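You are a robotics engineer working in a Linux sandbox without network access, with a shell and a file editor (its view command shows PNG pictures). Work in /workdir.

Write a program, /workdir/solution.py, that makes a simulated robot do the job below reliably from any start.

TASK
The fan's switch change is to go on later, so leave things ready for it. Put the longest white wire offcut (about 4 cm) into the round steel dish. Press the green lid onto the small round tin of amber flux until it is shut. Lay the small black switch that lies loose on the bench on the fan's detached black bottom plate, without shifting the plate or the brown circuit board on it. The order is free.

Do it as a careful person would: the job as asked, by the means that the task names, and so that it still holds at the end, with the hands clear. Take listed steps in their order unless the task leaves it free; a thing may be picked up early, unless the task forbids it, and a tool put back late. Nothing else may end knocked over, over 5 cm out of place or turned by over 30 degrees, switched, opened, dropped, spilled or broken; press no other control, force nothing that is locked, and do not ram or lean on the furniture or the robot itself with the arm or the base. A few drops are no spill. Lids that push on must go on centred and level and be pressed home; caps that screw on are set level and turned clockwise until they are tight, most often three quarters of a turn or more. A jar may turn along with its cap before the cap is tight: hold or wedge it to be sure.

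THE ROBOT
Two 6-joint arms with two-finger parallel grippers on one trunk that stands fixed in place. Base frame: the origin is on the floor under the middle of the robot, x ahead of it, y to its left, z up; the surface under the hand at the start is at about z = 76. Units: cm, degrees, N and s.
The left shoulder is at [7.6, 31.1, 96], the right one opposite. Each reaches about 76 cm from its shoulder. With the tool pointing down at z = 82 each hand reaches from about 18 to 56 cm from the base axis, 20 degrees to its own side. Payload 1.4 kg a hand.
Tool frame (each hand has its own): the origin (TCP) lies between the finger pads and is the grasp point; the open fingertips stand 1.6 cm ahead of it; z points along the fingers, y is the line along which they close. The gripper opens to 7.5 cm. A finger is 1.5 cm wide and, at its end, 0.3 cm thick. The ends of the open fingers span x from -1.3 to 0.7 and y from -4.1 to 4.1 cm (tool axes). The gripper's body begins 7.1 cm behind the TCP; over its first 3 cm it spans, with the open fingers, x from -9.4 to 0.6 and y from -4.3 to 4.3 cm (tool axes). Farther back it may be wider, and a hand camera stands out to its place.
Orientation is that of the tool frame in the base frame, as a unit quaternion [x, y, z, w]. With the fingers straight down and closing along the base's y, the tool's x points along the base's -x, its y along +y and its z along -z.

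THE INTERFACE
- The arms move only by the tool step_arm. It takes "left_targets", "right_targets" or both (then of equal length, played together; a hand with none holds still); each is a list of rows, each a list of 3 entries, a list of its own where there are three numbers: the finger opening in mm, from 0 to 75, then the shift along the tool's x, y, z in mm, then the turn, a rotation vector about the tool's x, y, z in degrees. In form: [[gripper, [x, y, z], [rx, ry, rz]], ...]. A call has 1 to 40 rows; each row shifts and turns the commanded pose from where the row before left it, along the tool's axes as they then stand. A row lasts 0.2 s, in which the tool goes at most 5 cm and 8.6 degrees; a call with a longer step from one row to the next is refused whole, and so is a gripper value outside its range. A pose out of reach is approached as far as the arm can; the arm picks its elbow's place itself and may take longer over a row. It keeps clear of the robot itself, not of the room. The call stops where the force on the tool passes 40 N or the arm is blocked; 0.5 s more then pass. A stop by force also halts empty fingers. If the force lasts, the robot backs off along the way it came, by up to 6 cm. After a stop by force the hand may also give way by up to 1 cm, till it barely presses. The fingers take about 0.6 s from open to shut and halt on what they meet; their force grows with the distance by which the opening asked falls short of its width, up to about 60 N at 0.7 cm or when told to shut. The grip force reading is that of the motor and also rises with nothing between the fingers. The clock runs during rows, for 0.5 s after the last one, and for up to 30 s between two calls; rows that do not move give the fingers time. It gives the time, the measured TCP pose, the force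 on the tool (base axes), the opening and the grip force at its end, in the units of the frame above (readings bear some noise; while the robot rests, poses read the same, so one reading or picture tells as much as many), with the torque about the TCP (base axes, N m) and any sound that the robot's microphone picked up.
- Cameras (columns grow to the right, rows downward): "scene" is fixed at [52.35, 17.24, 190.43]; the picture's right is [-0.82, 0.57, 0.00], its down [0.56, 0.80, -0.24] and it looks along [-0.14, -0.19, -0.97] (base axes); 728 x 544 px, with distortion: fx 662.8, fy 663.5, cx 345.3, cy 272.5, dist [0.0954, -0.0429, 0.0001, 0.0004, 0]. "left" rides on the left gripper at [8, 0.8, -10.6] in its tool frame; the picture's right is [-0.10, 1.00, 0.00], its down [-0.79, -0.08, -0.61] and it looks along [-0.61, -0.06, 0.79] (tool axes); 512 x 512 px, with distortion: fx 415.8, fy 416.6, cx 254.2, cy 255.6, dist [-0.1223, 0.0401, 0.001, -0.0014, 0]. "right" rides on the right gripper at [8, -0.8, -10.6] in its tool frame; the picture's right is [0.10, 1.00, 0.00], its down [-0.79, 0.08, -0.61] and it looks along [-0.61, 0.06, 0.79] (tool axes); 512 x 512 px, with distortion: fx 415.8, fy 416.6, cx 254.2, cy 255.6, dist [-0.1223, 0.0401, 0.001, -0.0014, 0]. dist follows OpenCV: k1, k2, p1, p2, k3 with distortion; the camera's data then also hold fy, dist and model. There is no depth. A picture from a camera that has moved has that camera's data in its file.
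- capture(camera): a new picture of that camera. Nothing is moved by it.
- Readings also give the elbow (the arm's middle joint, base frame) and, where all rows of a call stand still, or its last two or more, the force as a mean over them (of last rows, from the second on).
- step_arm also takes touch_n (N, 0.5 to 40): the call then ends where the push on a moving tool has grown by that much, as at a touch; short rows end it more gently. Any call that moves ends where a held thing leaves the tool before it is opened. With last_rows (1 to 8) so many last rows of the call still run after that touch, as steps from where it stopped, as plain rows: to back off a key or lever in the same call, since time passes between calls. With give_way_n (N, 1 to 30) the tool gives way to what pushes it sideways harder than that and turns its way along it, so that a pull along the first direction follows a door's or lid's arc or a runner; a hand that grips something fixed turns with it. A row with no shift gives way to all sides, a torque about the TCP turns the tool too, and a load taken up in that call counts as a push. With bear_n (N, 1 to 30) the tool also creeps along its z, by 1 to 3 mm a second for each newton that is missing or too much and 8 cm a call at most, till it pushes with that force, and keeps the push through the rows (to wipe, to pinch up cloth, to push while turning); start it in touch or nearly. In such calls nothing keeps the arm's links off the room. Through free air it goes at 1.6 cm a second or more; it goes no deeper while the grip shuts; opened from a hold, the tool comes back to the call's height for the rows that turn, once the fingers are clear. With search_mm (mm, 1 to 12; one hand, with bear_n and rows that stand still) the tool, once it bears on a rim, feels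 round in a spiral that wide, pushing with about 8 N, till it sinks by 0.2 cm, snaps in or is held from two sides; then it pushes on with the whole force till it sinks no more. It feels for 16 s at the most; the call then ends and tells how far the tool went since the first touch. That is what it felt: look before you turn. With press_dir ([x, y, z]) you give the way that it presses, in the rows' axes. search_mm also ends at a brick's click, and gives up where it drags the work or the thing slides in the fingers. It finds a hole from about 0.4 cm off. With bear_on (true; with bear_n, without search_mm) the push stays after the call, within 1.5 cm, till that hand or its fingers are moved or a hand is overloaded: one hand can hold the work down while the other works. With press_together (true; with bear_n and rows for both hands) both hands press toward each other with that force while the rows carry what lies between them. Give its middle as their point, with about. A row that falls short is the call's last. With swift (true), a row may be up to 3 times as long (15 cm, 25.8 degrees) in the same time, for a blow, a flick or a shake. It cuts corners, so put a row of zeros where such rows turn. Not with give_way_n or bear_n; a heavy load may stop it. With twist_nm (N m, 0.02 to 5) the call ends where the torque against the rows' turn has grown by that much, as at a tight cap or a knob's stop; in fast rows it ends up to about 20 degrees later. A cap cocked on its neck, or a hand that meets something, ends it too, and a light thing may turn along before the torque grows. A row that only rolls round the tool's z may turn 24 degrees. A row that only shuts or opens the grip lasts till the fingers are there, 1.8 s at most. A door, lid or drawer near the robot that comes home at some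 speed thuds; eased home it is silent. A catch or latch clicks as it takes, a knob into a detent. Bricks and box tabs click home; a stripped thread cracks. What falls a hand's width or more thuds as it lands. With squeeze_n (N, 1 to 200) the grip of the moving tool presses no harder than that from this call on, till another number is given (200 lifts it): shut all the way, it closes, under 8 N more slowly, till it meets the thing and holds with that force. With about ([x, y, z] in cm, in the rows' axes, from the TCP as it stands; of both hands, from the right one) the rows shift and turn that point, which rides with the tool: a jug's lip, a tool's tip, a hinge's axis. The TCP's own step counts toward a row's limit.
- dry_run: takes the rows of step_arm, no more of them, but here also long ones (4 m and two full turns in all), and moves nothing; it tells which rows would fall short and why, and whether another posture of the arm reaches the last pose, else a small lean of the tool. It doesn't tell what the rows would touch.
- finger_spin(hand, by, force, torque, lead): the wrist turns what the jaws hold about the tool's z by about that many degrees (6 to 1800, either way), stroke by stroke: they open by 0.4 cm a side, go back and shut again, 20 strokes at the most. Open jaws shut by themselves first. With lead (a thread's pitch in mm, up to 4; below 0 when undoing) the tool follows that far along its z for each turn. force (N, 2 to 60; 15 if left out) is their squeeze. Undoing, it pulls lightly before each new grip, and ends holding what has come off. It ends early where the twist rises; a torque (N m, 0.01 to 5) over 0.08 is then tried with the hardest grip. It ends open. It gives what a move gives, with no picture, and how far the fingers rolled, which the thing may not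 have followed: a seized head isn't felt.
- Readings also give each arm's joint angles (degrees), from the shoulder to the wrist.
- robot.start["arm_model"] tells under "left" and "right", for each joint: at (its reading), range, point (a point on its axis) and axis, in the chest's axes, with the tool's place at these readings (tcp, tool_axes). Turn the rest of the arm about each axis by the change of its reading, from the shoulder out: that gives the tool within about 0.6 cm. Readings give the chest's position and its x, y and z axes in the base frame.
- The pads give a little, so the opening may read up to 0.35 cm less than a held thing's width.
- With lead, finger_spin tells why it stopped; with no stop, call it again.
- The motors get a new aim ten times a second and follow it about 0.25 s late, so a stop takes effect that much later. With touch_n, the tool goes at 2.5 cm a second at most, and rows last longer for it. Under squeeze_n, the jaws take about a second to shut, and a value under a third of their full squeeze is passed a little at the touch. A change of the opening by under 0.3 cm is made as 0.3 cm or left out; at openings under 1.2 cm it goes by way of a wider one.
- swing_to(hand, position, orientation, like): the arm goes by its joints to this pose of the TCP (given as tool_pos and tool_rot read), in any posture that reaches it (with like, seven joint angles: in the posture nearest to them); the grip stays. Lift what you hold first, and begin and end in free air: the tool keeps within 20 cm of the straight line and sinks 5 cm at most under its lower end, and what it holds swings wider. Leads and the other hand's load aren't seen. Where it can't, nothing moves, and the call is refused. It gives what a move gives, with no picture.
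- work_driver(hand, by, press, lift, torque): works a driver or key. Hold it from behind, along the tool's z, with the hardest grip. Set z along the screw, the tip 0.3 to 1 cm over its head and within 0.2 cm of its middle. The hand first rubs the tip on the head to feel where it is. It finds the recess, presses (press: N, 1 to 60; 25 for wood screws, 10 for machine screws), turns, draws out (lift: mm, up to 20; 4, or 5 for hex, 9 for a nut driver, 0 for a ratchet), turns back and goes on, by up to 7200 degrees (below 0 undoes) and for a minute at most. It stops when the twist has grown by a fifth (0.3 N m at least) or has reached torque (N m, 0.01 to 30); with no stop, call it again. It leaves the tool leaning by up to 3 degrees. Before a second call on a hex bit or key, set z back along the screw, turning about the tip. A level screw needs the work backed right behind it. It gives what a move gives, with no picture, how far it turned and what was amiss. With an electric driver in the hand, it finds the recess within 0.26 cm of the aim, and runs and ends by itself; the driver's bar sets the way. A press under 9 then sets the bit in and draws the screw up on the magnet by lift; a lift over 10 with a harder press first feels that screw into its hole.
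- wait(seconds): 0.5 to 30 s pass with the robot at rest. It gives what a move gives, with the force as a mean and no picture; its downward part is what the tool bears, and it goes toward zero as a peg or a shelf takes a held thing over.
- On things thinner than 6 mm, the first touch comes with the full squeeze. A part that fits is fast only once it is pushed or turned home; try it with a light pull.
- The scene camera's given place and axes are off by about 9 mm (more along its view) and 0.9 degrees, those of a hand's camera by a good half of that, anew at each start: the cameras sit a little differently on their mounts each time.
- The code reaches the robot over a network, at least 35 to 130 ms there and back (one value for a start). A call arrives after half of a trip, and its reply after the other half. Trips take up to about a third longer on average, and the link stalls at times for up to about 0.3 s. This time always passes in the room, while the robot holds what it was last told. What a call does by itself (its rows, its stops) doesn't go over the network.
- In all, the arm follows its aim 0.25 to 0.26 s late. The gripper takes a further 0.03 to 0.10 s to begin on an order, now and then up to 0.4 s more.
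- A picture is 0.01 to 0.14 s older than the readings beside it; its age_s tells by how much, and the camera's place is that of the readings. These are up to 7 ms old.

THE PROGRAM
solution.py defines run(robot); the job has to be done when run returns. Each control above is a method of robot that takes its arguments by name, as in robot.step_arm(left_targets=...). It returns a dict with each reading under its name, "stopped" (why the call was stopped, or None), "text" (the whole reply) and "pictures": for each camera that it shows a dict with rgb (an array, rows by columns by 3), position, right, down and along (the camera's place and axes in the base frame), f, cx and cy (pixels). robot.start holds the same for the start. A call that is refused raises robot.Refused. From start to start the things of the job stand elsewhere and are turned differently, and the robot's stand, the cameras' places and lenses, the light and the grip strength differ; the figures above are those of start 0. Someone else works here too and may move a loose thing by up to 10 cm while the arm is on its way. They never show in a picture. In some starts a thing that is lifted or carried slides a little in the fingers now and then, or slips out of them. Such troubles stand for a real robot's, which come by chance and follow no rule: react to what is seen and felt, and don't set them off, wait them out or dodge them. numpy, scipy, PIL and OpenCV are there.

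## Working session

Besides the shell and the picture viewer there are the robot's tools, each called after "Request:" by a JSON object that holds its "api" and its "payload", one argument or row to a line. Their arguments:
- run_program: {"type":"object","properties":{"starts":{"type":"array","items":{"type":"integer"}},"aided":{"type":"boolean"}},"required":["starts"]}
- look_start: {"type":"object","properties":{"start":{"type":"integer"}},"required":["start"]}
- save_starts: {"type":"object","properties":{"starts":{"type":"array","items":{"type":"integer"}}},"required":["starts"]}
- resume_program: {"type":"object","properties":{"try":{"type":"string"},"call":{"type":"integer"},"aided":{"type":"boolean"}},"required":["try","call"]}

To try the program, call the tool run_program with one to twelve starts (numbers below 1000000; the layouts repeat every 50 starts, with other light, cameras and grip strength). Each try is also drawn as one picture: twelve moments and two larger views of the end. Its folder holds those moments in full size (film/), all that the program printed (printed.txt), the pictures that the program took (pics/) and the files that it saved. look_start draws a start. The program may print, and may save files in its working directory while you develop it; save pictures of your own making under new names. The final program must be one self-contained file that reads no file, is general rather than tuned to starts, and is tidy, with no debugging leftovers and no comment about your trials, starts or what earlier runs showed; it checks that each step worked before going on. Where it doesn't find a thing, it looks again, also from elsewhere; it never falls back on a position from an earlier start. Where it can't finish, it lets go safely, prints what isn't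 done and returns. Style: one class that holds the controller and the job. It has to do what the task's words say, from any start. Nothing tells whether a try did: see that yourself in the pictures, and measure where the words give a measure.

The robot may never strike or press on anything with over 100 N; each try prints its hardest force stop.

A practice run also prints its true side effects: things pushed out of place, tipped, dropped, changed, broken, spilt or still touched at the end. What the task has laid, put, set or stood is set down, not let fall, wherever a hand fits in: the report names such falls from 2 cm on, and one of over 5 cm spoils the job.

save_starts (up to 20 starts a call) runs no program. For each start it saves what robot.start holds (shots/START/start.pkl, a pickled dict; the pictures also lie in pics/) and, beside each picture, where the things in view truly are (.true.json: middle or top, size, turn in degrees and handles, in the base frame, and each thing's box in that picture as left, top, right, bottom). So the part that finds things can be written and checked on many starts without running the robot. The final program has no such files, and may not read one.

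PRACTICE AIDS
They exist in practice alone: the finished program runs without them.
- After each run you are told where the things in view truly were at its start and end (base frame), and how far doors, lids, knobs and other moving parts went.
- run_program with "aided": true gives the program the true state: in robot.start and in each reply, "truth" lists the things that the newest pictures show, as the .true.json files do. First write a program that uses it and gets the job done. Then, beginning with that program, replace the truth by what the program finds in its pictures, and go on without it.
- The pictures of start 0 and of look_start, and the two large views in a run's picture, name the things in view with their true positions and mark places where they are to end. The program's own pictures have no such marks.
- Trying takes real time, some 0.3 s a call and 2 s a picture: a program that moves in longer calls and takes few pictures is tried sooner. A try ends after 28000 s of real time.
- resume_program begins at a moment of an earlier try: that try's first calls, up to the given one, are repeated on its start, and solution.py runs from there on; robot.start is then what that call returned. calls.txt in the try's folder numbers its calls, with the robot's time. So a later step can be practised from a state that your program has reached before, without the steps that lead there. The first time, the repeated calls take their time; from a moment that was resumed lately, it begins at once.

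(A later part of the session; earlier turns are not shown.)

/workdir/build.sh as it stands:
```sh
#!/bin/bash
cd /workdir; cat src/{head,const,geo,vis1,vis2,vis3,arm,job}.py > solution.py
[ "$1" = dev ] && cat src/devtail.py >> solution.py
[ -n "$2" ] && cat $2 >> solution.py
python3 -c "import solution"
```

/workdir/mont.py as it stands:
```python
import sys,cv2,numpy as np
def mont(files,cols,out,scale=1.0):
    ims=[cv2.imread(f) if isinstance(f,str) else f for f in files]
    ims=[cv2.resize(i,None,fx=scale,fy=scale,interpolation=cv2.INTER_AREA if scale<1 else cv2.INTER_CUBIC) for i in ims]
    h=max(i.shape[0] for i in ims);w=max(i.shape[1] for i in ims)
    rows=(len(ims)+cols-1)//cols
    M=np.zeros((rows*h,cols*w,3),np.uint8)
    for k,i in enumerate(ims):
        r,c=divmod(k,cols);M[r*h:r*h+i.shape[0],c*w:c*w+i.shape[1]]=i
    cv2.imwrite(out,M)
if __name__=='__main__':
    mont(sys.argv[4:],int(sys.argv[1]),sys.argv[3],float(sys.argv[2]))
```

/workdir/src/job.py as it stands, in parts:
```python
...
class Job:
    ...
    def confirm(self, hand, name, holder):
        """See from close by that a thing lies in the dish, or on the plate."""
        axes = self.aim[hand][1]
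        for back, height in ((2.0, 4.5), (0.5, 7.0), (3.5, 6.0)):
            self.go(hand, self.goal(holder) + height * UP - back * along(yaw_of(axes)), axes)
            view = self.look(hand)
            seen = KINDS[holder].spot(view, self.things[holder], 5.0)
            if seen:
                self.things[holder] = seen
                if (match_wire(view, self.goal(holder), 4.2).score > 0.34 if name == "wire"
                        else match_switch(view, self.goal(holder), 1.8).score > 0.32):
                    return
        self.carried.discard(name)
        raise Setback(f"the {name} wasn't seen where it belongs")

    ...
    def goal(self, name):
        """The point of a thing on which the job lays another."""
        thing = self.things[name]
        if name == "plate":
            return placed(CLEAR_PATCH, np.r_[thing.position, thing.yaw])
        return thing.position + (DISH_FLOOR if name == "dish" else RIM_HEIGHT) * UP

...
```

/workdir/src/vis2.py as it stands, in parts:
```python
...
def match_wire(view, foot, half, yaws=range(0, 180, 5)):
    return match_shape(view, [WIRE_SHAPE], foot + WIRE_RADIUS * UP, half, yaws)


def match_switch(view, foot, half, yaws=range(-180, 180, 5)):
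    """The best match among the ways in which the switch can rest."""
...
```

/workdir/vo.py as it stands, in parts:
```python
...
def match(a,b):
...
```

```bash
cd /workdir && cat src/devtail.py tr.sh dev.py t29.py; ls runs | tail -30
```

```text
import pickle, traceback, functools, time
np.set_printoptions(precision=2, suppress=True, linewidth=250)
class _Rec:
    def __init__(s, robot):
        s.r = robot; s.start = robot.start; s.Refused = robot.Refused; s.log = [('start', {}, dict(robot.start))]; s.truth = {}; s.t = 0; s.npic = 0
        s.f = open('trace.txt', 'w')
    def p(s, *a): print('%6.1f #%d' % (s.t, len(s.log) - 1), *a, file=s.f, flush=True)
    def __getattr__(s, name):
        def call(**k):
            try: r = getattr(s.r, name)(**k)
            except s.Refused as e:
                s.p('REFUSED', name, e); raise
            s.log.append((name, k, dict(r))); s.t = r.get('time_s', s.t)
            for t in r.get('truth') or []: s.truth[t['name']] = t
            extra = [l for l in r['text'].split('\n') if name == 'step_arm' and not l.startswith(('left_', 'right_', 'time', 'chest', 'left j', 'right j'))]
            if extra: s.p('   !!', extra)
            return r
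        return call
_N = {'wire': 'white wire offcut', 'lid': 'flux tin lid', 'tin': 'flux tin', 'switch': 'new power switch', 'dish': 'screw dish', 'plate': 'fan bottom plate'}
def _fmt(x):
    if isinstance(x, SimpleNamespace) and hasattr(x, 'score'): return '%s y%.0f s%.2f%s' % (x.position, x.yaw, x.score, ' t%s' % np.degrees(x.tilt[:2]) if x.tilt.any() else '')
    if isinstance(x, SimpleNamespace): return 'view'
    if isinstance(x, np.ndarray) and x.shape == (3, 3): return '<%.0f,%.0f,%.0f>' % (yaw_of(x), pitch_of(x), np.degrees(np.arcsin(x[2, 1])))
    if isinstance(x, np.ndarray) and x.size > 9 or callable(x): return '..'
    if isinstance(x, tuple): return ' '.join(_fmt(v) for v in x)
    if isinstance(x, float): return '%.2f' % x
    return str(x)
def run(robot):
    R = _Rec(robot); notes = []; t0 = time.time()
    def wrap_(n, f):
        @functools.wraps(f)
        def g(self, *a, **k):
            try: r = f(self, *a, **k)
            except Exception as e:
                if not getattr(e, 'told', 0):
                    e.told = 1; R.p('XX', n, repr(e)); notes.append('%d:%s' % (len(R.log) - 1, str(e)[:45]))
                raise
            h = a[0] if a and isinstance(a[0], str) and a[0] in SIDES else None; x = ''
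            if h: x = 'tip %s lag %.2f w %.2f F %.1f' % (self.pose(h)[0], (self.pose(h)[0] - self.aim[h][0])[2], self.width(h), self.force(h)[2])
            if n == 'sight' and _N[a[0]] in R.truth: t = R.truth[_N[a[0]]]; x += ' TRUE %s y%s t%s' % (t['centre'], t['yaw'], t['tilt'])
            if n in ('lid_over_rim', 'release', 'lower', 'press_lid') and 'flux tin lid' in R.truth and 'flux tin' in R.truth and gap(np.array(R.truth['flux tin lid']['centre']), np.array(R.truth['flux tin']['centre'])) < 4:
                x += ' TRUE lid-tin %s t%s' % (np.subtract(R.truth['flux tin lid']['centre'], R.truth['flux tin']['centre']), R.truth['flux tin lid']['tilt'])
            if n == 'lid_over_rim': x += ' askew %.1f' % np.degrees(np.linalg.norm(np.cross(normal_of(r[0]), turn(self.things['tin'].tilt) @ UP)))
            if n == 'survey': x = '; '.join('%s %s' % (k_, _fmt(v)) for k_, v in self.things.items())
            if n == 'relay': notes.append('relay')
            R.p(n, *[_fmt(v) for v in a], '->', _fmt(r), x)
            return r
        return g
    for n in ['survey', 'sight', 'choose', 'lower', 'pick', 'release', 'lid_over_rim', 'press_lid', 'seat_lid', 'confirm', 'search', 'relay', 'carry', 'set_down', 'stow_wire', 'lay_switch', 'shut_tin', 'tidy_up']:
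        if hasattr(Job, n): setattr(Job, n, wrap_(n, getattr(Job, n)))
    def spy(n):
        f = globals()[n]
        def g(*a):
            r = f(*a)
            if len(a) == 3 and a[1][2] > 77: R.p('  ', n, _fmt(r))
            return r
        globals()[n] = g
    spy('match_wire'); spy('match_switch')
    try: Job(R).run()
    except Exception: traceback.print_exc(file=R.f); print('CRASH', traceback.format_exc()[-300:])
    finally:
        print(notes, 't', R.t, 'calls', len(R.log), 'real %.0f' % (time.time() - t0)); R.f.close(); pickle.dump(R.log, open('log.pkl', 'wb'))
#!/bin/bash
# tr.sh RUN from to [regex]
awk -v a=$2 -v b=$3 '{split($2,x,"#"); if (x[2]>=a && x[2]<=b) print}' runs/$1/trace.txt | grep -E "${4:-.}" | grep -v tidy_up | sed -E 's/^ *[0-9.]+ //; s/ -> None//; s/  +/ /g; s/\[ /[/g; s/ \]/]/g; s/\.\. \.\. //; /^#[0-9]+ choose/s/ tip.*//' | cut -c1-${5:-220}
import pickle,json,glob,sys
for f in ['head','const','geo','vis1']+[x for x in ['vis2','vis3','arm','job'] if glob.glob(f'src/{x}.py')]: exec(compile(open(f'/workdir/src/{f}.py').read(),f,'exec'))
from mont import mont
np.set_printoptions(precision=2,suppress=True,linewidth=200)
def tool(r,h):return np.array(r[h+'_tool_pos']),Rotation.from_quat(r[h+'_tool_rot']).as_matrix()
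def mount(d,h):
    v=make_view(d['pictures'][h]);p,R=tool(d,h);v.place=R.T@(v.place-p);v.axes=R.T@v.axes
    return fit_camera_mount(v,d[h+'_gripper_width'])
def hview(pic,r,h,m):
    v=make_view(pic);p,R=tool(r,h);v.place=p+R@m.place;v.axes=R@m.axes;hide_gripper(v,p,R,r[h+'_gripper_width']);return v
def views(run):
    log=pickle.load(open(f'runs/{run}/log.pkl','rb'));d=log[0][2];M={h:mount(d,h)[0] for h in ['left','right']};last=dict(d)
    for n,k,r in log:
        last.update(r)
        if n=='capture' and k['camera']!='scene':
            h=k['camera'];v=hview(r['pictures'][h],last,h,M[h]);v.T={t['name']:t for t in r.get('truth',[])};v.p,v.R=tool(last,h);v.h=h;v.w=last[h+'_gripper_width'];v.q=np.array(last[h+'_joint angles']);yield v
def draw(v,*pts,s=2):
    im=v.rgb[...,::-1].copy();im[v.hidden>0]*=[1.5,1,1];im=cv2.resize(im.clip(0,255).astype(np.uint8),None,fx=s,fy=s,interpolation=cv2.INTER_CUBIC)
    for P in pts:
        for u in np.reshape(P,(-1,2)):cv2.circle(im,(int((u[0]+.5)*s),int((u[1]+.5)*s)),1,(0,0,255),-1)
    return im
import re,functools
@functools.lru_cache(3)
def load(run):
    log=pickle.load(open(f'runs/{run}/log.pkl','rb'));return log,{h:mount(log[0][2],h)[0] for h in ['left','right']}
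def call_view(run,i):
    log,M=load(run);last={};T={}
    for n,k,r in log[:i+1]:
        last.update(r);T.update({t['name']:t for t in r.get('truth') or []})
    h=k['camera'];v=hview(r['pictures'][h],last,h,M[h]);v.T=T;v.p,v.R=tool(last,h);v.tip=v.p+v.R@TIP;v.h=h;v.w=last[h+'_gripper_width'];return v
def calls(run,pat):
    return [(int(re.search(r'#(\d+)',l).group(1)),l) for l in open(f'runs/{run}/trace.txt') if re.search(pat,l)]
def runs(pat):return sorted(p.split('/')[1] for p in glob.glob(f'runs/{pat}/trace.txt'))
from dev import *
for run in runs('01[03]*'):
    o=[]
    for i,l in calls(run,r'sight \w+ plate')[:1]+calls(run,'match_switch')[:1]:
        v=call_view(run,i)
        if 'plate' in l:
            p=np.array([float(x) for x in re.search(r'-> \[([^\]]*)\]',l).group(1).split()]); y=float(re.search(r'\] y(-?\d+)',l).group(1)); g=placed(CLEAR_PATCH,np.r_[p,y])
        o.append('%.2f'%match_switch(v,g,1.8).score)
    for i,l in calls(run,r'sight \w+ dish')[:1]:
        v=call_view(run,i); p=np.array([float(x) for x in re.search(r'-> \[([^\]]*)\]',l).group(1).split()]); o.append('dish %.2f'%match_wire(v,p+1.5*UP,4.2).score)
    print(run,*o,end='; ')
006_start0
007_start15
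007_start2
007_start23
007_start38
008_start2
009_start0
009_start1
009_start3
009_start4
009_start5
009_start6
009_start7
009_start8
010_start10
010_start11
010_start3
010_start4
010_start5
010_start9
011_start10
012_start10
013_start12
013_start13
013_start14
013_start16
013_start17
013_start18
013_start19
013_start5
```

```bash
cd /workdir && python3 - <<'E'
p='src/job.py';s=open(p).read()
s=s.replace('''                if (match_wire(view, self.goal(holder), 4.2).score > 0.34 if name == "wire"
                        else match_switch(view, self.goal(holder), 1.8).score > 0.32):
                    return''','''                match, half = (match_wire, 4.2) if name == "wire" else (match_switch, 1.8)
                if match(view, self.goal(holder), half).score > 0.34:
                    return''')
open(p,'w').write(s)
E
./build.sh dev && echo ok
```

```text
ok
```

Request:
{"api": "run_program", "payload": {
  "starts": [12,19,17,20,21,22,24,25],
  "aided": true
}}

```text
start 12: the program ran to its end; ended at 234 s after 202 calls; force stops 0; side effects: none; picture: runs/014_start12/film.png
truly, at the start (base frame, cm): white wire offcut middle [44.4, 1.7, 76.2], turned -119.0 degrees; screw dish middle [55.0, 22.0, 78.1], turned -90.0 degrees; flux tin lid middle [36.4, -18.1, 76.4], turned 6.0 degrees; flux tin middle [23.6, 13.6, 76.9], turned -114.0 degrees; new power switch middle [40.1, -23.9, 76.7], turned 100.0 degrees; fan bottom plate middle [60.4, -11.4, 78.7], turned -68.0 degrees; new power switch button middle [39.8, -22.3, 76.4], slid to -0.0 (shut 0.0, open 0.3); torch charging plug middle [28.8, -35.1, 79.7], turned -90.0 degrees; yellow torch middle [24.9, -35.5, 77.5], turned -90.0 degrees; power strip switch middle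 [34.0, -43.5, 80.0], turned to 12.0 degrees (shut -12.0, open 12.0); worn power switch button middle [58.1, -22.8, 80.7], slid to -0.0 (shut 0.0, open 0.3); worn power switch middle [58.9, -21.4, 80.5], turned -118.0 degrees; fan speed slider middle [60.5, -21.9, 81.2], slid to 0.0 (shut 0.0, open 0.5); red battery connector middle [61.1, -12.2, 80.7], turned -68.0 degrees; charger lead middle [51.5, -36.1, 77.8]; red battery wire middle [62.3, -11.0, 81.5]
truly, at the end (base frame, cm): white wire offcut middle [54.2, 22.2, 77.6], turned 173.0 degrees; screw dish middle [55.0, 22.0, 78.1], turned -90.0 degrees; flux tin lid middle [23.0, 12.0, 77.6], turned 52.0 degrees; new power switch middle [54.8, -8.8, 80.7], turned 30.0 degrees; fan bottom plate middle [60.4, -11.4, 78.7], turned -68.0 degrees; soldering iron plug middle [25.3, -50.8, 81.0], turned -90.0 degrees; soldering iron switch middle [24.9, -43.5, 80.0], turned to -12.0 degrees (shut -12.0, open 12.0); power strip plug middle [34.3, -50.8, 81.0], turned -90.0 degrees; power strip switch middle [34.0, -43.5, 80.0], turned to 12.0 degrees (shut -12.0, open 12.0); torch charging plug middle [28.8, -35.1, 79.7], turned -90.0 degrees; torch slider middle [23.1, -35.5, 79.2], slid to 0.0 (shut 0.0, open 0.7); yellow torch middle [24.9, -35.5, 77.5], turned -90.0 degrees; power strip cord middle [44.5, -43.5, 79.0]; red meter lead middle [50.3, 40.4, 76.3]; soldering iron cord middle [36.4, -54.6, 66.2]; charger lead middle [51.5, -36.1, 77.8]
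truly, parts that move: new power switch button slides from 0 (shut) to 3 (open) mm: -0 at the start, -0 to -0 on the way, -0 at the end; power strip switch turns from -12 (shut) to 12 (open) degrees: 12 at the start, 12 to 12 on the way, 12 at the end; worn power switch button slides from 0 (shut) to 3 (open) mm: -0 at the start, -0 to -0 on the way, -0 at the end; fan speed slider slides from 0 (shut) to 5 (open) mm: 0 at the start, 0 to 0 on the way, 0 at the end; soldering iron switch turns from -12 (shut) to 12 (open) degrees: -12 at the start, -12 to -12 on the way, -12 at the end; torch slider slides from 0 (shut) to 7 (open) mm: 0 at the start, 0 to 0 on the way, 0 at the end; night lamp slider slides from 0 (shut) to 5 (open) mm: 0 at the start, 0 to 0 on the way, 0 at the end; voltmeter dial turns from 0 (shut) to 90 (open) degrees: 0 at the start, 0 to 0 on the way, 0 at the end
Done.
["10:the wire isn't where it was", '153:the right arm fell short'] t 233.5 calls 203 real 179

start 19: the program ran to its end; ended at 193 s after 175 calls; force stops 0; side effects: none; picture: runs/014_start19/film.png
truly, at the start (base frame, cm): white wire offcut middle [51.3, 12.7, 76.2], turned 10.0 degrees; screw dish middle [60.0, 22.0, 78.1], turned -90.0 degrees; flux tin lid middle [44.8, -5.4, 76.4], turned -97.0 degrees; flux tin middle [28.3, 0.0, 76.9], turned -119.0 degrees; new power switch middle [40.2, -23.1, 76.7], turned -76.0 degrees; fan bottom plate middle [65.4, -11.4, 78.7], turned -68.0 degrees; new power switch button middle [40.6, -24.7, 76.4], slid to -0.0 (shut 0.0, open 0.3); torch charging plug middle [33.8, -35.1, 79.7], turned -90.0 degrees; torch slider middle [28.1, -35.5, 79.2], slid to 0.0 (shut 0.0, open 0.7); yellow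 torch middle [29.9, -35.5, 77.5], turned -90.0 degrees; soldering iron switch middle [29.9, -43.5, 80.0], turned to -12.0 degrees (shut -12.0, open 12.0); red meter lead middle [55.3, 40.4, 76.3]; power strip switch middle [39.0, -43.5, 80.0], turned to 12.0 degrees (shut -12.0, open 12.0); worn power switch button middle [63.1, -22.8, 80.7], slid to -0.0 (shut 0.0, open 0.3); worn power switch middle [63.9, -21.4, 80.5], turned -118.0 degrees; red battery connector middle [66.1, -12.2, 80.7], turned -68.0 degrees
truly, at the end (base frame, cm): white wire offcut middle [58.9, 22.4, 77.6], turned -10.0 degrees; screw dish middle [60.0, 22.0, 78.1], turned -90.0 degrees; flux tin lid middle [28.3, 0.0, 77.6], turned -74.0 degrees; flux tin middle [28.3, 0.0, 76.9], turned -119.0 degrees; new power switch middle [60.5, -8.4, 80.7], turned 18.0 degrees; fan bottom plate middle [65.4, -11.4, 78.7], turned -68.0 degrees; soldering iron plug middle [30.3, -50.8, 81.0], turned -90.0 degrees; soldering iron switch middle [29.9, -43.5, 80.0], turned to -12.0 degrees (shut -12.0, open 12.0); power strip plug middle [39.3, -50.8, 81.0], turned -90.0 degrees; torch slider middle [28.1, -35.5, 79.2], slid to 0.0 (shut 0.0, open 0.7); power strip switch middle [39.0, -43.5, 80.0], turned to 12.0 degrees (shut -12.0, open 12.0); torch charging plug middle [33.8, -35.1, 79.7], turned -90.0 degrees; yellow torch middle [29.9, -35.5, 77.5], turned -90.0 degrees; power strip cord middle [49.5, -43.5, 79.0]; soldering iron cord middle [41.4, -54.6, 66.2]; red meter lead middle [55.3, 40.4, 76.3]
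truly, parts that move: new power switch button slides from 0 (shut) to 3 (open) mm: -0 at the start, -0 to -0 on the way, -0 at the end; torch slider slides from 0 (shut) to 7 (open) mm: 0 at the start, 0 to 0 on the way, 0 at the end; soldering iron switch turns from -12 (shut) to 12 (open) degrees: -12 at the start, -12 to -12 on the way, -12 at the end; power strip switch turns from -12 (shut) to 12 (open) degrees: 12 at the start, 12 to 12 on the way, 12 at the end; worn power switch button slides from 0 (shut) to 3 (open) mm: -0 at the start, -0 to -0 on the way, -0 at the end; night lamp slider slides from 0 (shut) to 5 (open) mm: 0 at the start, 0 to 0 on the way, 0 at the end
Done.
["51:the switch isn't where it was"] t 192.6 calls 176 real 152

start 17: the program ran to its end; ended at 207 s after 183 calls; force stops 0; side effects: none; picture: runs/014_start17/film.png
truly, at the start (base frame, cm): white wire offcut middle [43.0, 16.4, 76.2], turned -159.0 degrees; screw dish middle [55.0, 22.0, 78.1], turned -90.0 degrees; flux tin lid middle [40.5, -4.7, 76.4], turned 37.0 degrees; flux tin middle [29.3, 1.5, 76.9], turned -48.0 degrees; new power switch middle [29.5, -12.3, 76.7], turned 147.0 degrees; fan bottom plate middle [60.4, -11.4, 78.7], turned -68.0 degrees; new power switch button middle [28.2, -11.4, 76.4], slid to -0.0 (shut 0.0, open 0.3); torch charging plug middle [28.8, -35.1, 79.7], turned -90.0 degrees; red meter lead middle [50.3, 40.4, 76.3]; torch slider middle [23.1, -35.5, 79.2], slid to 0.0 (shut 0.0, open 0.7); yellow torch middle [24.9, -35.5, 77.5], turned -90.0 degrees; black meter lead middle [52.5, 58.3, 76.3]; voltmeter dial middle [58.6, 50.0, 79.3], turned to 0.0 degrees (shut 0.0, open 90.0); red battery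 connector middle [61.1, -12.2, 80.7], turned -68.0 degrees; worn power switch button middle [58.1, -22.8, 80.7], slid to -0.0 (shut 0.0, open 0.3); worn power switch middle [58.9, -21.4, 80.5], turned -118.0 degrees
truly, at the end (base frame, cm): white wire offcut middle [54.5, 22.4, 77.6], turned 169.0 degrees; screw dish middle [55.0, 22.0, 78.1], turned -90.0 degrees; flux tin lid middle [29.3, 1.5, 77.6], turned 55.0 degrees; flux tin middle [29.3, 1.5, 76.9], turned -48.0 degrees; new power switch middle [55.4, -8.4, 80.7], turned 22.0 degrees; fan bottom plate middle [60.4, -11.4, 78.7], turned -68.0 degrees; soldering iron plug middle [25.3, -50.8, 81.0], turned -90.0 degrees; soldering iron switch middle [24.9, -43.5, 80.0], turned to -12.0 degrees (shut -12.0, open 12.0); power strip plug middle [34.3, -50.8, 81.0], turned -90.0 degrees; power strip switch middle [34.1, -43.5, 80.0], turned to 12.0 degrees (shut -12.0, open 12.0); torch charging plug middle [28.8, -35.1, 79.7], turned -90.0 degrees; torch slider middle [23.1, -35.5, 79.2], slid to 0.0 (shut 0.0, open 0.7); yellow torch middle [24.9, -35.5, 77.5], turned -90.0 degrees; power strip cord middle [44.5, -43.5, 79.0]; red meter lead middle [50.3, 40.4, 76.3]; charger lead middle [51.5, -36.1, 77.8]
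truly, parts that move: new power switch button slides from 0 (shut) to 3 (open) mm: -0 at the start, -0 to -0 on the way, -0 at the end; torch slider slides from 0 (shut) to 7 (open) mm: 0 at the start, 0 to 0 on the way, 0 at the end; voltmeter dial turns from 0 (shut) to 90 (open) degrees: 0 at the start, 0 to 0 on the way, 0 at the end; worn power switch button slides from 0 (shut) to 3 (open) mm: -0 at the start, -0 to -0 on the way, -0 at the end; soldering iron switch turns from -12 (shut) to 12 (open) degrees: -12 at the start, -12 to -12 on the way, -12 at the end; power strip switch turns from -12 (shut) to 12 (open) degrees: 12 at the start, 12 to 12 on the way, 12 at the end; night lamp slider slides from 0 (shut) to 5 (open) mm: 0 at the start, 0 to 0 on the way, 0 at the end
Done.
["10:the wire isn't where it was"] t 207.2 calls 184 real 157

start 20: the program ran to its end; ended at 226 s after 197 calls; force stops 0; side effects: none; picture: runs/014_start20/film.png
truly, at the start (base frame, cm): white wire offcut middle [41.5, 19.3, 76.2], turned 104.0 degrees; screw dish middle [55.0, 22.0, 78.1], turned -90.0 degrees; flux tin lid middle [37.3, 6.5, 76.4], turned -22.0 degrees; flux tin middle [23.0, 9.6, 76.9], turned -78.0 degrees; new power switch middle [28.0, -7.8, 76.7], turned 143.0 degrees; fan bottom plate middle [60.4, -11.4, 78.7], turned -68.0 degrees; new power switch button middle [26.8, -6.8, 76.4], slid to -0.0 (shut 0.0, open 0.3); red meter lead middle [50.3, 40.4, 76.3]; torch charging plug middle [28.8, -35.1, 79.7], turned -90.0 degrees; torch slider middle [23.1, -35.5, 79.2], slid to 0.0 (shut 0.0, open 0.7); yellow torch middle [24.9, -35.5, 77.5], turned -90.0 degrees; teal cross screwdriver middle [64.3, 16.2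, 77.4], turned 38.0 degrees; red meter probe middle [59.8, 42.5, 76.6], turned 180.0 degrees; red battery connector middle [61.1, -12.2, 80.7], turned -68.0 degrees; worn power switch button middle [58.1, -22.8, 80.7], slid to -0.0 (shut 0.0, open 0.3); worn power switch middle [58.9, -21.4, 80.5], turned -118.0 degrees
truly, at the end (base frame, cm): white wire offcut middle [54.1, 22.5, 77.6], turned 168.0 degrees; screw dish middle [55.0, 22.0, 78.1], turned -90.0 degrees; flux tin lid middle [23.0, 9.6, 77.6], turned -4.0 degrees; flux tin middle [23.0, 9.6, 76.9], turned -78.0 degrees; new power switch middle [54.9, -8.7, 80.7], turned 26.0 degrees; fan bottom plate middle [60.4, -11.4, 78.7], turned -68.0 degrees; soldering iron plug middle [25.3, -50.8, 81.0], turned -90.0 degrees; soldering iron switch middle [24.9, -43.5, 80.0], turned to -12.0 degrees (shut -12.0, open 12.0); power strip plug middle [34.3, -50.8, 81.0], turned -90.0 degrees; power strip switch middle [34.1, -43.5, 80.0], turned to 12.0 degrees (shut -12.0, open 12.0); torch charging plug middle [28.8, -35.1, 79.7], turned -90.0 degrees; torch slider middle [23.1, -35.5, 79.2], slid to 0.0 (shut 0.0, open 0.7); yellow torch middle [24.9, -35.5, 77.5], turned -90.0 degrees; power strip cord middle [44.5, -43.5, 79.0]; red meter lead middle [50.3, 40.4, 76.3]; soldering iron cord middle [36.4, -54.6, 66.2]
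truly, parts that move: new power switch button slides from 0 (shut) to 3 (open) mm: -0 at the start, -0 to -0 on the way, -0 at the end; torch slider slides from 0 (shut) to 7 (open) mm: 0 at the start, 0 to 0 on the way, 0 at the end; worn power switch button slides from 0 (shut) to 3 (open) mm: -0 at the start, -0 to -0 on the way, -0 at the end; voltmeter dial turns from 0 (shut) to 90 (open) degrees: 0 at the start, 0 to 0 on the way, 0 at the end; soldering iron switch turns from -12 (shut) to 12 (open) degrees: -12 at the start, -12 to -12 on the way, -12 at the end; power strip switch turns from -12 (shut) to 12 (open) degrees: 12 at the start, 12 to 12 on the way, 12 at the end; night lamp slider slides from 0 (shut) to 5 (open) mm: 0 at the start, 0 to 0 on the way, 0 at the end
Done.
["12:the wire isn't where it was"] t 225.8 calls 198 real 168

start 21: the program ran to its end; ended at 213 s after 206 calls; force stops 0; side effects: none; picture: runs/014_start21/film.png
truly, at the start (base frame, cm): white wire offcut middle [43.7, 20.2, 76.2], turned 108.0 degrees; screw dish middle [55.0, 22.0, 78.1], turned -90.0 degrees; flux tin lid middle [30.4, -16.5, 76.4], turned -159.0 degrees; flux tin middle [41.6, -6.3, 76.9], turned 25.0 degrees; new power switch middle [34.1, -1.5, 76.7], turned 25.0 degrees; fan bottom plate middle [60.4, -11.4, 78.7], turned -68.0 degrees; new power switch button middle [35.6, -0.8, 76.4], slid to -0.0 (shut 0.0, open 0.3); yellow torch middle [24.9, -35.5, 77.5], turned -90.0 degrees; worn power switch button middle [58.1, -22.8, 80.7], slid to -0.0 (shut 0.0, open 0.3); worn power switch middle [58.9, -21.4, 80.5], turned -118.0 degrees; red battery connector middle [61.1, -12.2, 80.7], turned -68.0 degrees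; fan speed slider middle [60.5, -21.9, 81.2], slid to 0.0 (shut 0.0, open 0.5); red battery wire middle [62.3, -11.0, 81.5]; red meter lead middle [50.3, 40.4, 76.3]; power strip switch middle [34.0, -43.5, 80.0], turned to 12.0 degrees (shut -12.0, open 12.0); black battery wire middle [61.1, -8.9, 79.6]
truly, at the end (base frame, cm): white wire offcut middle [54.1, 22.1, 77.6], turned 171.0 degrees; screw dish middle [55.0, 22.0, 78.1], turned -90.0 degrees; flux tin lid middle [40.8, -6.8, 77.6], turned -156.0 degrees; new power switch middle [54.9, -8.3, 80.7], turned 27.0 degrees; fan bottom plate middle [60.4, -11.4, 78.7], turned -68.0 degrees; soldering iron plug middle [25.3, -50.8, 81.0], turned -90.0 degrees; soldering iron switch middle [24.9, -43.5, 80.0], turned to -12.0 degrees (shut -12.0, open 12.0); power strip plug middle [34.3, -50.8, 81.0], turned -90.0 degrees; power strip switch middle [34.0, -43.5, 80.0], turned to 12.0 degrees (shut -12.0, open 12.0); torch charging plug middle [28.8, -35.1, 79.7], turned -90.0 degrees; torch slider middle [23.1, -35.5, 79.2], slid to 0.0 (shut 0.0, open 0.7); yellow torch middle [24.9, -35.5, 77.5], turned -90.0 degrees; power strip cord middle [44.5, -43.5, 79.0]; red meter lead middle [50.3, 40.4, 76.3]; charger lead middle [51.5, -36.1, 77.8]; soldering iron cord middle [36.4, -54.6, 66.2]
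truly, parts that move: new power switch button slides from 0 (shut) to 3 (open) mm: -0 at the start, -0 to -0 on the way, -0 at the end; worn power switch button slides from 0 (shut) to 3 (open) mm: -0 at the start, -0 to -0 on the way, -0 at the end; fan speed slider slides from 0 (shut) to 5 (open) mm: 0 at the start, 0 to 0 on the way, 0 at the end; power strip switch turns from -12 (shut) to 12 (open) degrees: 12 at the start, 12 to 12 on the way, 12 at the end; voltmeter dial turns from 0 (shut) to 90 (open) degrees: 0 at the start, 0 to 0 on the way, 0 at the end; soldering iron switch turns from -12 (shut) to 12 (open) degrees: -12 at the start, -12 to -12 on the way, -12 at the end; torch slider slides from 0 (shut) to 7 (open) mm: 0 at the start, 0 to 0 on the way, 0 at the end; night lamp slider slides from 0 (shut) to 5 (open) mm: 0 at the start, 0 to 0 on the way, 0 at the end
Done.
[] t 212.6 calls 207 real 163

start 22: the program ran to its end; ended at 205 s after 180 calls; force stops 0; side effects: none; picture: runs/014_start22/film.png
truly, at the start (base frame, cm): white wire offcut middle [43.3, 18.7, 76.2], turned -48.0 degrees; screw dish middle [55.0, 22.0, 78.1], turned -90.0 degrees; flux tin lid middle [26.9, -11.1, 76.4], turned -48.0 degrees; flux tin middle [31.9, 12.9, 76.9], turned 37.0 degrees; new power switch middle [36.0, -13.8, 76.7], turned 125.0 degrees; fan bottom plate middle [60.4, -11.4, 78.7], turned -68.0 degrees; new power switch button middle [35.1, -12.5, 76.4], slid to -0.0 (shut 0.0, open 0.3); torch charging plug middle [28.8, -35.1, 79.7], turned -90.0 degrees; torch slider middle [23.1, -35.5, 79.2], slid to 0.0 (shut 0.0, open 0.7); yellow torch middle [24.9, -35.5, 77.5], turned -90.0 degrees; teal cross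 screwdriver middle [64.3, 16.2, 77.4], turned 38.0 degrees; red meter lead middle [50.3, 40.4, 76.3]; soldering iron switch middle [24.9, -43.5, 80.0], turned to -12.0 degrees (shut -12.0, open 12.0); solder wire middle [64.8, 12.5, 76.7]; power strip switch middle [34.0, -43.5, 80.0], turned to 12.0 degrees (shut -12.0, open 12.0); worn power switch button middle [58.1, -22.8, 80.7], slid to -0.0 (shut 0.0, open 0.3)
truly, at the end (base frame, cm): white wire offcut middle [54.1, 22.1, 77.6], turned -11.0 degrees; screw dish middle [55.0, 22.0, 78.1], turned -90.0 degrees; flux tin lid middle [31.9, 12.9, 77.6], turned -18.0 degrees; new power switch middle [55.2, -8.9, 80.7], turned 22.0 degrees; fan bottom plate middle [60.4, -11.4, 78.7], turned -68.0 degrees; soldering iron plug middle [25.3, -50.8, 81.0], turned -90.0 degrees; soldering iron switch middle [24.9, -43.5, 80.0], turned to -12.0 degrees (shut -12.0, open 12.0); power strip plug middle [34.3, -50.8, 81.0], turned -90.0 degrees; power strip switch middle [34.0, -43.5, 80.0], turned to 12.0 degrees (shut -12.0, open 12.0); torch charging plug middle [28.8, -35.1, 79.7], turned -90.0 degrees; torch slider middle [23.1, -35.5, 79.2], slid to 0.0 (shut 0.0, open 0.7); yellow torch middle [24.9, -35.5, 77.5], turned -90.0 degrees; power strip cord middle [44.5, -43.5, 79.0]; red meter lead middle [50.3, 40.4, 76.3]; soldering iron cord middle [36.4, -54.6, 66.2]; charger lead middle [51.5, -36.1, 77.8]
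truly, parts that move: new power switch button slides from 0 (shut) to 3 (open) mm: -0 at the start, -0 to -0 on the way, -0 at the end; torch slider slides from 0 (shut) to 7 (open) mm: 0 at the start, 0 to 0 on the way, 0 at the end; soldering iron switch turns from -12 (shut) to 12 (open) degrees: -12 at the start, -12 to -12 on the way, -12 at the end; power strip switch turns from -12 (shut) to 12 (open) degrees: 12 at the start, 12 to 12 on the way, 12 at the end; worn power switch button slides from 0 (shut) to 3 (open) mm: -0 at the start, -0 to -0 on the way, -0 at the end; night lamp slider slides from 0 (shut) to 5 (open) mm: 0 at the start, 0 to 0 on the way, 0 at the end
Done.
["10:the wire isn't where it was"] t 205.3 calls 181 real 163

start 24: the program ran to its end; ended at 205 s after 188 calls; force stops 0; side effects: none; picture: runs/014_start24/film.png
truly, at the start (base frame, cm): white wire offcut middle [50.3, 4.1, 76.2], turned 115.0 degrees; screw dish middle [60.0, 17.0, 78.1], turned -90.0 degrees; flux tin lid middle [33.2, -10.7, 76.4], turned 9.0 degrees; flux tin middle [37.4, 5.5, 76.9], turned 16.0 degrees; new power switch middle [41.0, -11.5, 76.7], turned 29.0 degrees; fan bottom plate middle [65.4, -16.4, 78.7], turned -68.0 degrees; new power switch button middle [42.4, -10.7, 76.4], slid to -0.0 (shut 0.0, open 0.3); torch charging plug middle [33.8, -40.1, 79.7], turned -90.0 degrees; torch slider middle [28.1, -40.5, 79.2], slid to 0.0 (shut 0.0, open 0.7); yellow torch middle [29.9, -40.5, 77.5], turned -90.0 degrees; red battery connector middle [66.1, -17.2, 80.7], turned -68.0 degrees; worn power switch button middle [63.1, -27.8, 80.7], slid to -0.0 (shut 0.0, open 0.3); worn power switch middle [63.9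, -26.4, 80.5], turned -118.0 degrees; black battery wire middle [66.1, -13.9, 79.6]; red battery wire middle [67.3, -16.0, 81.5]; soldering iron switch middle [29.9, -48.5, 80.0], turned to -12.0 degrees (shut -12.0, open 12.0)
truly, at the end (base frame, cm): white wire offcut middle [58.9, 17.3, 77.6], turned 167.0 degrees; screw dish middle [60.0, 17.0, 78.1], turned -90.0 degrees; flux tin lid middle [37.6, 5.3, 77.6], turned 24.0 degrees; new power switch middle [60.5, -13.4, 80.7], turned 19.0 degrees; fan bottom plate middle [65.4, -16.4, 78.7], turned -68.0 degrees; soldering iron switch middle [29.9, -48.5, 80.0], turned to -12.0 degrees (shut -12.0, open 12.0); soldering iron plug middle [30.3, -55.8, 81.0], turned -90.0 degrees; torch slider middle [28.1, -40.5, 79.2], slid to 0.0 (shut 0.0, open 0.7); torch charging plug middle [33.8, -40.1, 79.7], turned -90.0 degrees; yellow torch middle [29.9, -40.5, 77.5], turned -90.0 degrees; power strip switch middle [39.0, -48.5, 80.0], turned to 12.0 degrees (shut -12.0, open 12.0); power strip plug middle [39.3, -55.8, 81.0], turned -90.0 degrees; power strip cord middle [49.5, -48.5, 79.0]; charger lead middle [56.5, -41.1, 77.8]; soldering iron cord middle [41.4, -59.6, 66.2]; red meter lead middle [55.3, 35.4, 76.3]
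truly, parts that move: new power switch button slides from 0 (shut) to 3 (open) mm: -0 at the start, -0 to -0 on the way, -0 at the end; torch slider slides from 0 (shut) to 7 (open) mm: 0 at the start, 0 to 0 on the way, 0 at the end; worn power switch button slides from 0 (shut) to 3 (open) mm: -0 at the start, -0 to -0 on the way, -0 at the end; soldering iron switch turns from -12 (shut) to 12 (open) degrees: -12 at the start, -12 to -12 on the way, -12 at the end; power strip switch turns from -12 (shut) to 12 (open) degrees: 12 at the start, 12 to 12 on the way, 12 at the end; night lamp slider slides from 0 (shut) to 5 (open) mm: 0 at the start, 0 to 0 on the way, 0 at the end
Done.
["10:the wire isn't where it was"] t 204.6 calls 189 real 162

start 25: the program ran to its end; ended at 194 s after 176 calls; force stops 0; side effects: none; picture: runs/014_start25/film.png
truly, at the start (base frame, cm): white wire offcut middle [43.2, 4.2, 76.2], turned -72.0 degrees; screw dish middle [55.0, 22.0, 78.1], turned -90.0 degrees; flux tin lid middle [30.7, -13.9, 76.4], turned 132.0 degrees; flux tin middle [27.8, -1.5, 76.9], turned 166.0 degrees; new power switch middle [42.0, -3.4, 76.7], turned -84.0 degrees; fan bottom plate middle [60.4, -11.4, 78.7], turned -68.0 degrees; new power switch button middle [42.2, -5.0, 76.4], slid to -0.0 (shut 0.0, open 0.3); torch charging plug middle [28.8, -35.1, 79.7], turned -90.0 degrees; torch slider middle [23.1, -35.5, 79.2], slid to 0.0 (shut 0.0, open 0.7); yellow torch middle [24.9, -35.5, 77.5], turned -90.0 degrees; soldering iron switch middle [24.9, -43.5, 80.0], turned to -12.0 degrees (shut -12.0, open 12.0); worn power switch button middle [58.1, -22.8, 80.7], slid to -0.0 (shut 0.0, open 0.3);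 red battery connector middle [61.1, -12.2, 80.7], turned -68.0 degrees; worn power switch middle [58.9, -21.4, 80.5], turned -118.0 degrees; black battery wire middle [61.1, -8.9, 79.6]; red battery wire middle [62.3, -11.0, 81.5]
truly, at the end (base frame, cm): white wire offcut middle [53.7, 21.9, 77.6], turned -9.0 degrees; screw dish middle [55.0, 22.0, 78.1], turned -90.0 degrees; flux tin lid middle [27.8, -1.5, 77.6], turned 152.0 degrees; new power switch middle [56.4, -8.3, 80.7], turned -156.0 degrees; fan bottom plate middle [60.4, -11.4, 78.7], turned -68.0 degrees; soldering iron plug middle [25.3, -50.8, 81.0], turned -90.0 degrees; soldering iron switch middle [24.9, -43.5, 80.0], turned to -12.0 degrees (shut -12.0, open 12.0); power strip plug middle [34.3, -50.8, 81.0], turned -90.0 degrees; power strip switch middle [34.0, -43.5, 80.0], turned to 12.0 degrees (shut -12.0, open 12.0); torch charging plug middle [28.8, -35.1, 79.7], turned -90.0 degrees; torch slider middle [23.1, -35.5, 79.2], slid to 0.0 (shut 0.0, open 0.7); yellow torch middle [24.9, -35.5, 77.5], turned -90.0 degrees; power strip cord middle [44.5, -43.5, 79.0]; red meter lead middle [50.3, 40.4, 76.3]; soldering iron cord middle [36.4, -54.6, 66.2]; charger lead middle [51.5, -36.1, 77.8]
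truly, parts that move: new power switch button slides from 0 (shut) to 3 (open) mm: -0 at the start, -0 to -0 on the way, -0 at the end; torch slider slides from 0 (shut) to 7 (open) mm: 0 at the start, 0 to 0 on the way, 0 at the end; soldering iron switch turns from -12 (shut) to 12 (open) degrees: -12 at the start, -12 to -12 on the way, -12 at the end; worn power switch button slides from 0 (shut) to 3 (open) mm: -0 at the start, -0 to -0 on the way, -0 at the end; voltmeter dial turns from 0 (shut) to 90 (open) degrees: 0 at the start, 0 to 0 on the way, 0 at the end; power strip switch turns from -12 (shut) to 12 (open) degrees: 12 at the start, 12 to 12 on the way, 12 at the end; night lamp slider slides from 0 (shut) to 5 (open) mm: 0 at the start, 0 to 0 on the way, 0 at the end
Done.
[] t 194.4 calls 177 real 143
```

```bash
cd /workdir && ./tr.sh 014_start12 95 210 . 230; echo; ./tr.sh 014_start21 110 210 . 230
```

```text
#96 lid_over_rim right [22.74 14.29 78.39] -> [22.82 14.37 80.53 0.04 0.02] [22.75 14.28 78.37] tip [22.96 14.63 80.71] lag 0.16 w 5.80 F 1.2 TRUE lid-tin [0. 0.4 3.2] t3 askew 1.1
#109 lower right [22.96 14.48 78.55] 1.80 -> True tip [22.96 14.57 78.6] lag 1.29 w 5.80 F 3.8 TRUE lid-tin [0.1 0.3 1.2] t11
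#112 release right tip [22.79 13.87 80.8] lag -1.01 w 7.21 F -4.0 TRUE lid-tin [0.1 0.3 1.2] t11
#112 seat_lid right tip [22.79 13.87 80.8] lag -1.01 w 7.21 F -4.0
#113 sight lid view 2.50 -> [22.85 14.28 78.59] y0 s0.84 t[-8.13 7.37] TRUE [23.7, 13.9, 78.1] y49.0 t11
#125 lower right [22.96 14.55 79.44] 1.50 -> True tip [22.97 14.61 79.45] lag 1.07 w 0.04 F 1.5 TRUE lid-tin [0.1 0.3 1.2] t11
#151 !! ["right hand out of reach, approached as far as the arm can: row 1 (row 1: the arm would meet the robot's body; short by 0.3 cm and 0.0 degrees)"]
#153 XX press_lid Setback('the right arm fell short')
#154 !! ['heard: snap']
#155 !! ['right hand out of reach, approached as far as the arm can: row 22 (row 22: joint 4 at its end (1 is at the shoulder); short by 0.9 cm and 1.0 degrees)']
#157 survey plate [59.6 -10.1 76.] y21 s0.97; dish [53.6 24.2 76.] y0 s0.68; lid [22. 12.8 76.] y0 s0.44; tin [22.6 -34.4 76.] y0 s0.50; wire [41.38 9.86 76.] y64 s0.62
#157 choose left wire [41.38 9.86 85.] -> <-30,10,0>
#160 sight wire view 9.00 -> [42.59 7.63 76.] y62 s0.69 TRUE [42.3, 9.0, 76.2] y-116.0 t0
#160 choose left wire [42.59 7.63 76.] -> <62,8,-0>
#162 sight wire view 2.50 -> [42.19 8.26 76.] y62 s0.90 TRUE [42.3, 9.0, 76.2] y-116.0 t0
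#164 sight wire view 2.50 -> [42.23 8.53 76.] y62 s0.90 TRUE [42.3, 9.0, 76.2] y-116.0 t0
#166 sight wire view 2.50 -> [42.19 8.62 76.] y62 s0.89 TRUE [42.3, 9.0, 76.2] y-116.0 t0
#175 lower left [42.19 8.62 76.] 1.50 -> True tip [42.18 8.63 76.3] lag 1.25 w 2.02 F 4.8 TRUE lid-tin [0. 0. 0.7] t0
#175 sight wire view 2.50 -> [42.14 8.53 76.] y62 s0.90 TRUE [42.3, 9.0, 76.2] y-116.0 t0
#179 pick left wire .. tip [42. 8.69 78.64] lag -0.72 w 0.33 F -1.9
#179 choose left dish [56.29 21.73 77.5] -> <-9,16,-0>
#180 carry left [51.85 22.46 82.3] <-9,16,-0> tip [51.54 22.55 82.53] lag 0.23 w 0.33 F -1.3
#181 sight dish view 5.00 -> [55.61 21.77 76.] y0 s0.59 TRUE [55.0, 22.0, 78.1] y-90.0 t0
#183 carry left [54.62 21.93 80.7] <-9,16,-0> tip [54.79 21.99 81.41] lag 0.71 w 0.33 F 2.0
#194 lower left [54.62 21.93 77.5] 1.50 -> True tip [54.62 21.91 77.86] lag 1.54 w 0.33 F 4.5 TRUE lid-tin [0. 0. 0.7] t0
#197 release left tip [54.08 21.94 79.84] lag -0.98 w 1.73 F -2.0 TRUE lid-tin [0. 0. 0.7] t0
#197 set_down left [54.62 21.93 77.5] <-9,16,-0> tip [54.08 21.94 79.84] lag -0.98 w 1.73 F -2.0
#199 match_wire [54.77 21.94 76.] y170 s0.70
#199 confirm left wire dish tip [53.88 22.08 81.57] lag -0.43 w 1.73 F -0.5
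#199 stow_wire 
#202 survey plate [59.6 -10.1 76.] y24 s0.96; dish [53.6 24.2 76.] y0 s0.68; lid [21.8 12.8 76.] y0 s0.44; tin [22.6 -34.4 76.] y0 s0.48
#202 shut_tin 

#114 lower right [30.6 -15.25 75.81] 1.50 -> True tip [30.58 -15.24 75.98] lag 0.99 w 7.46 F 8.0
#114 sight lid view 2.50 -> [30.6 -15.25 75.92] y0 s0.97 t[-0.89 -2.94] TRUE [30.4, -16.5, 76.4] y-159.0 t0
#118 pick right lid .. tip [30.08 -15.42 78.58] lag -0.44 w 5.80 F -4.0
#119 carry right [43.69 -4.17 82.8] <34,3,-1> tip [43.69 -4.18 83.13] lag 0.33 w 5.80 F -0.8
#120 sight tin view 5.00 -> [41.92 -4.92 75.71] y0 s0.70 t[1.13 -2.78] TRUE [41.6, -6.3, 76.9] y25.0 t0
#125 lid_over_rim right [41.92 -4.92 77.51] -> [41.9 -4.92 80.9 -0.01 -0.05] [41.81 -4.89 77.52] tip [42.01 -4.89 81.27] lag -0.39 w 5.80 F -2.1 TRUE lid-tin [0.3 0.1 4.5] t1 askew 1.8
#131 lid_over_rim right [41.81 -4.89 77.52] -> [42.05 -4.73 80.16 -0.01 -0.06] [41.9 -4.91 77.52] tip [42.15 -4.71 80.53] lag 0.02 w 5.80 F 0.2 TRUE lid-tin [0.3 0.3 3.8] t1 askew 1.8
#134 lid_over_rim right [41.9 -4.91 77.52] -> [41.84 -4.92 79.46 -0.01 -0.06] [41.76 -5.05 77.51] tip [41.94 -4.9 79.85] lag -0.07 w 5.80 F -0.5 TRUE lid-tin [0.2 0.2 3.2] t1 askew 1.7
#149 lower right [41.77 -5.07 77.9] 1.80 -> True tip [41.97 -4.93 77.45] lag 1.28 w 5.81 F 5.3 TRUE lid-tin [0. 0. 0.8] t0
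#153 lid_over_rim right [41.76 -5.05 77.51] -> [41.72 -5.05 81.39 -0. -0.04] [41.21 -5.4 77.54] tip [41.82 -5.03 81.73] lag 0.49 w 5.81 F 1.2 TRUE lid-tin [0.8 0.5 5.] t1 askew 1.4
#156 lid_over_rim right [41.21 -5.4 77.54] -> [41.16 -5.47 79.87 -0.01 -0.05] [41.1 -5.5 77.53] tip [41.26 -5.45 80.22] lag -0.15 w 5.81 F -0.2 TRUE lid-tin [0.2 0.1 3.6] t2 askew 1.5
#159 lid_over_rim right [41.1 -5.5 77.53] -> [41.14 -5.5 79.39 -0. -0.06] [41.11 -5.5 77.53] tip [41.24 -5.47 79.75] lag -0.02 w 5.81 F 0.5 TRUE lid-tin [0.2 0.1 3.1] t1 askew 1.5
#171 lower right [41.12 -5.52 77.89] 1.80 -> True tip [41.23 -5.53 77.9] lag 1.13 w 5.81 F 3.9 TRUE lid-tin [0.2 0. 1.3] t1
#174 release right tip [40.64 -5.78 80.44] lag -0.83 w 7.21 F -2.6 TRUE lid-tin [0.2 0. 1.1] t7
#174 seat_lid right tip [40.64 -5.78 80.44] lag -0.83 w 7.21 F -2.6
#175 sight lid view 2.50 -> [41.04 -5.43 77.68] y0 s0.98 t[-1.12 3.84] TRUE [41.0, -6.8, 78.0] y-155.0 t7
#188 lower right [41.29 -5.26 78.49] 1.50 -> True tip [41.35 -5.2 78.51] lag 1.32 w 0.01 F 5.0 TRUE lid-tin [0.2 0. 1.1] t7
#202 !! ['heard: snap']
#204 press_lid right tip [40.52 -5.72 80.54] lag -0.90 w 0.01 F -2.0 TRUE lid-tin [0. 0. 0.7] t0
#204 shut_tin 
```

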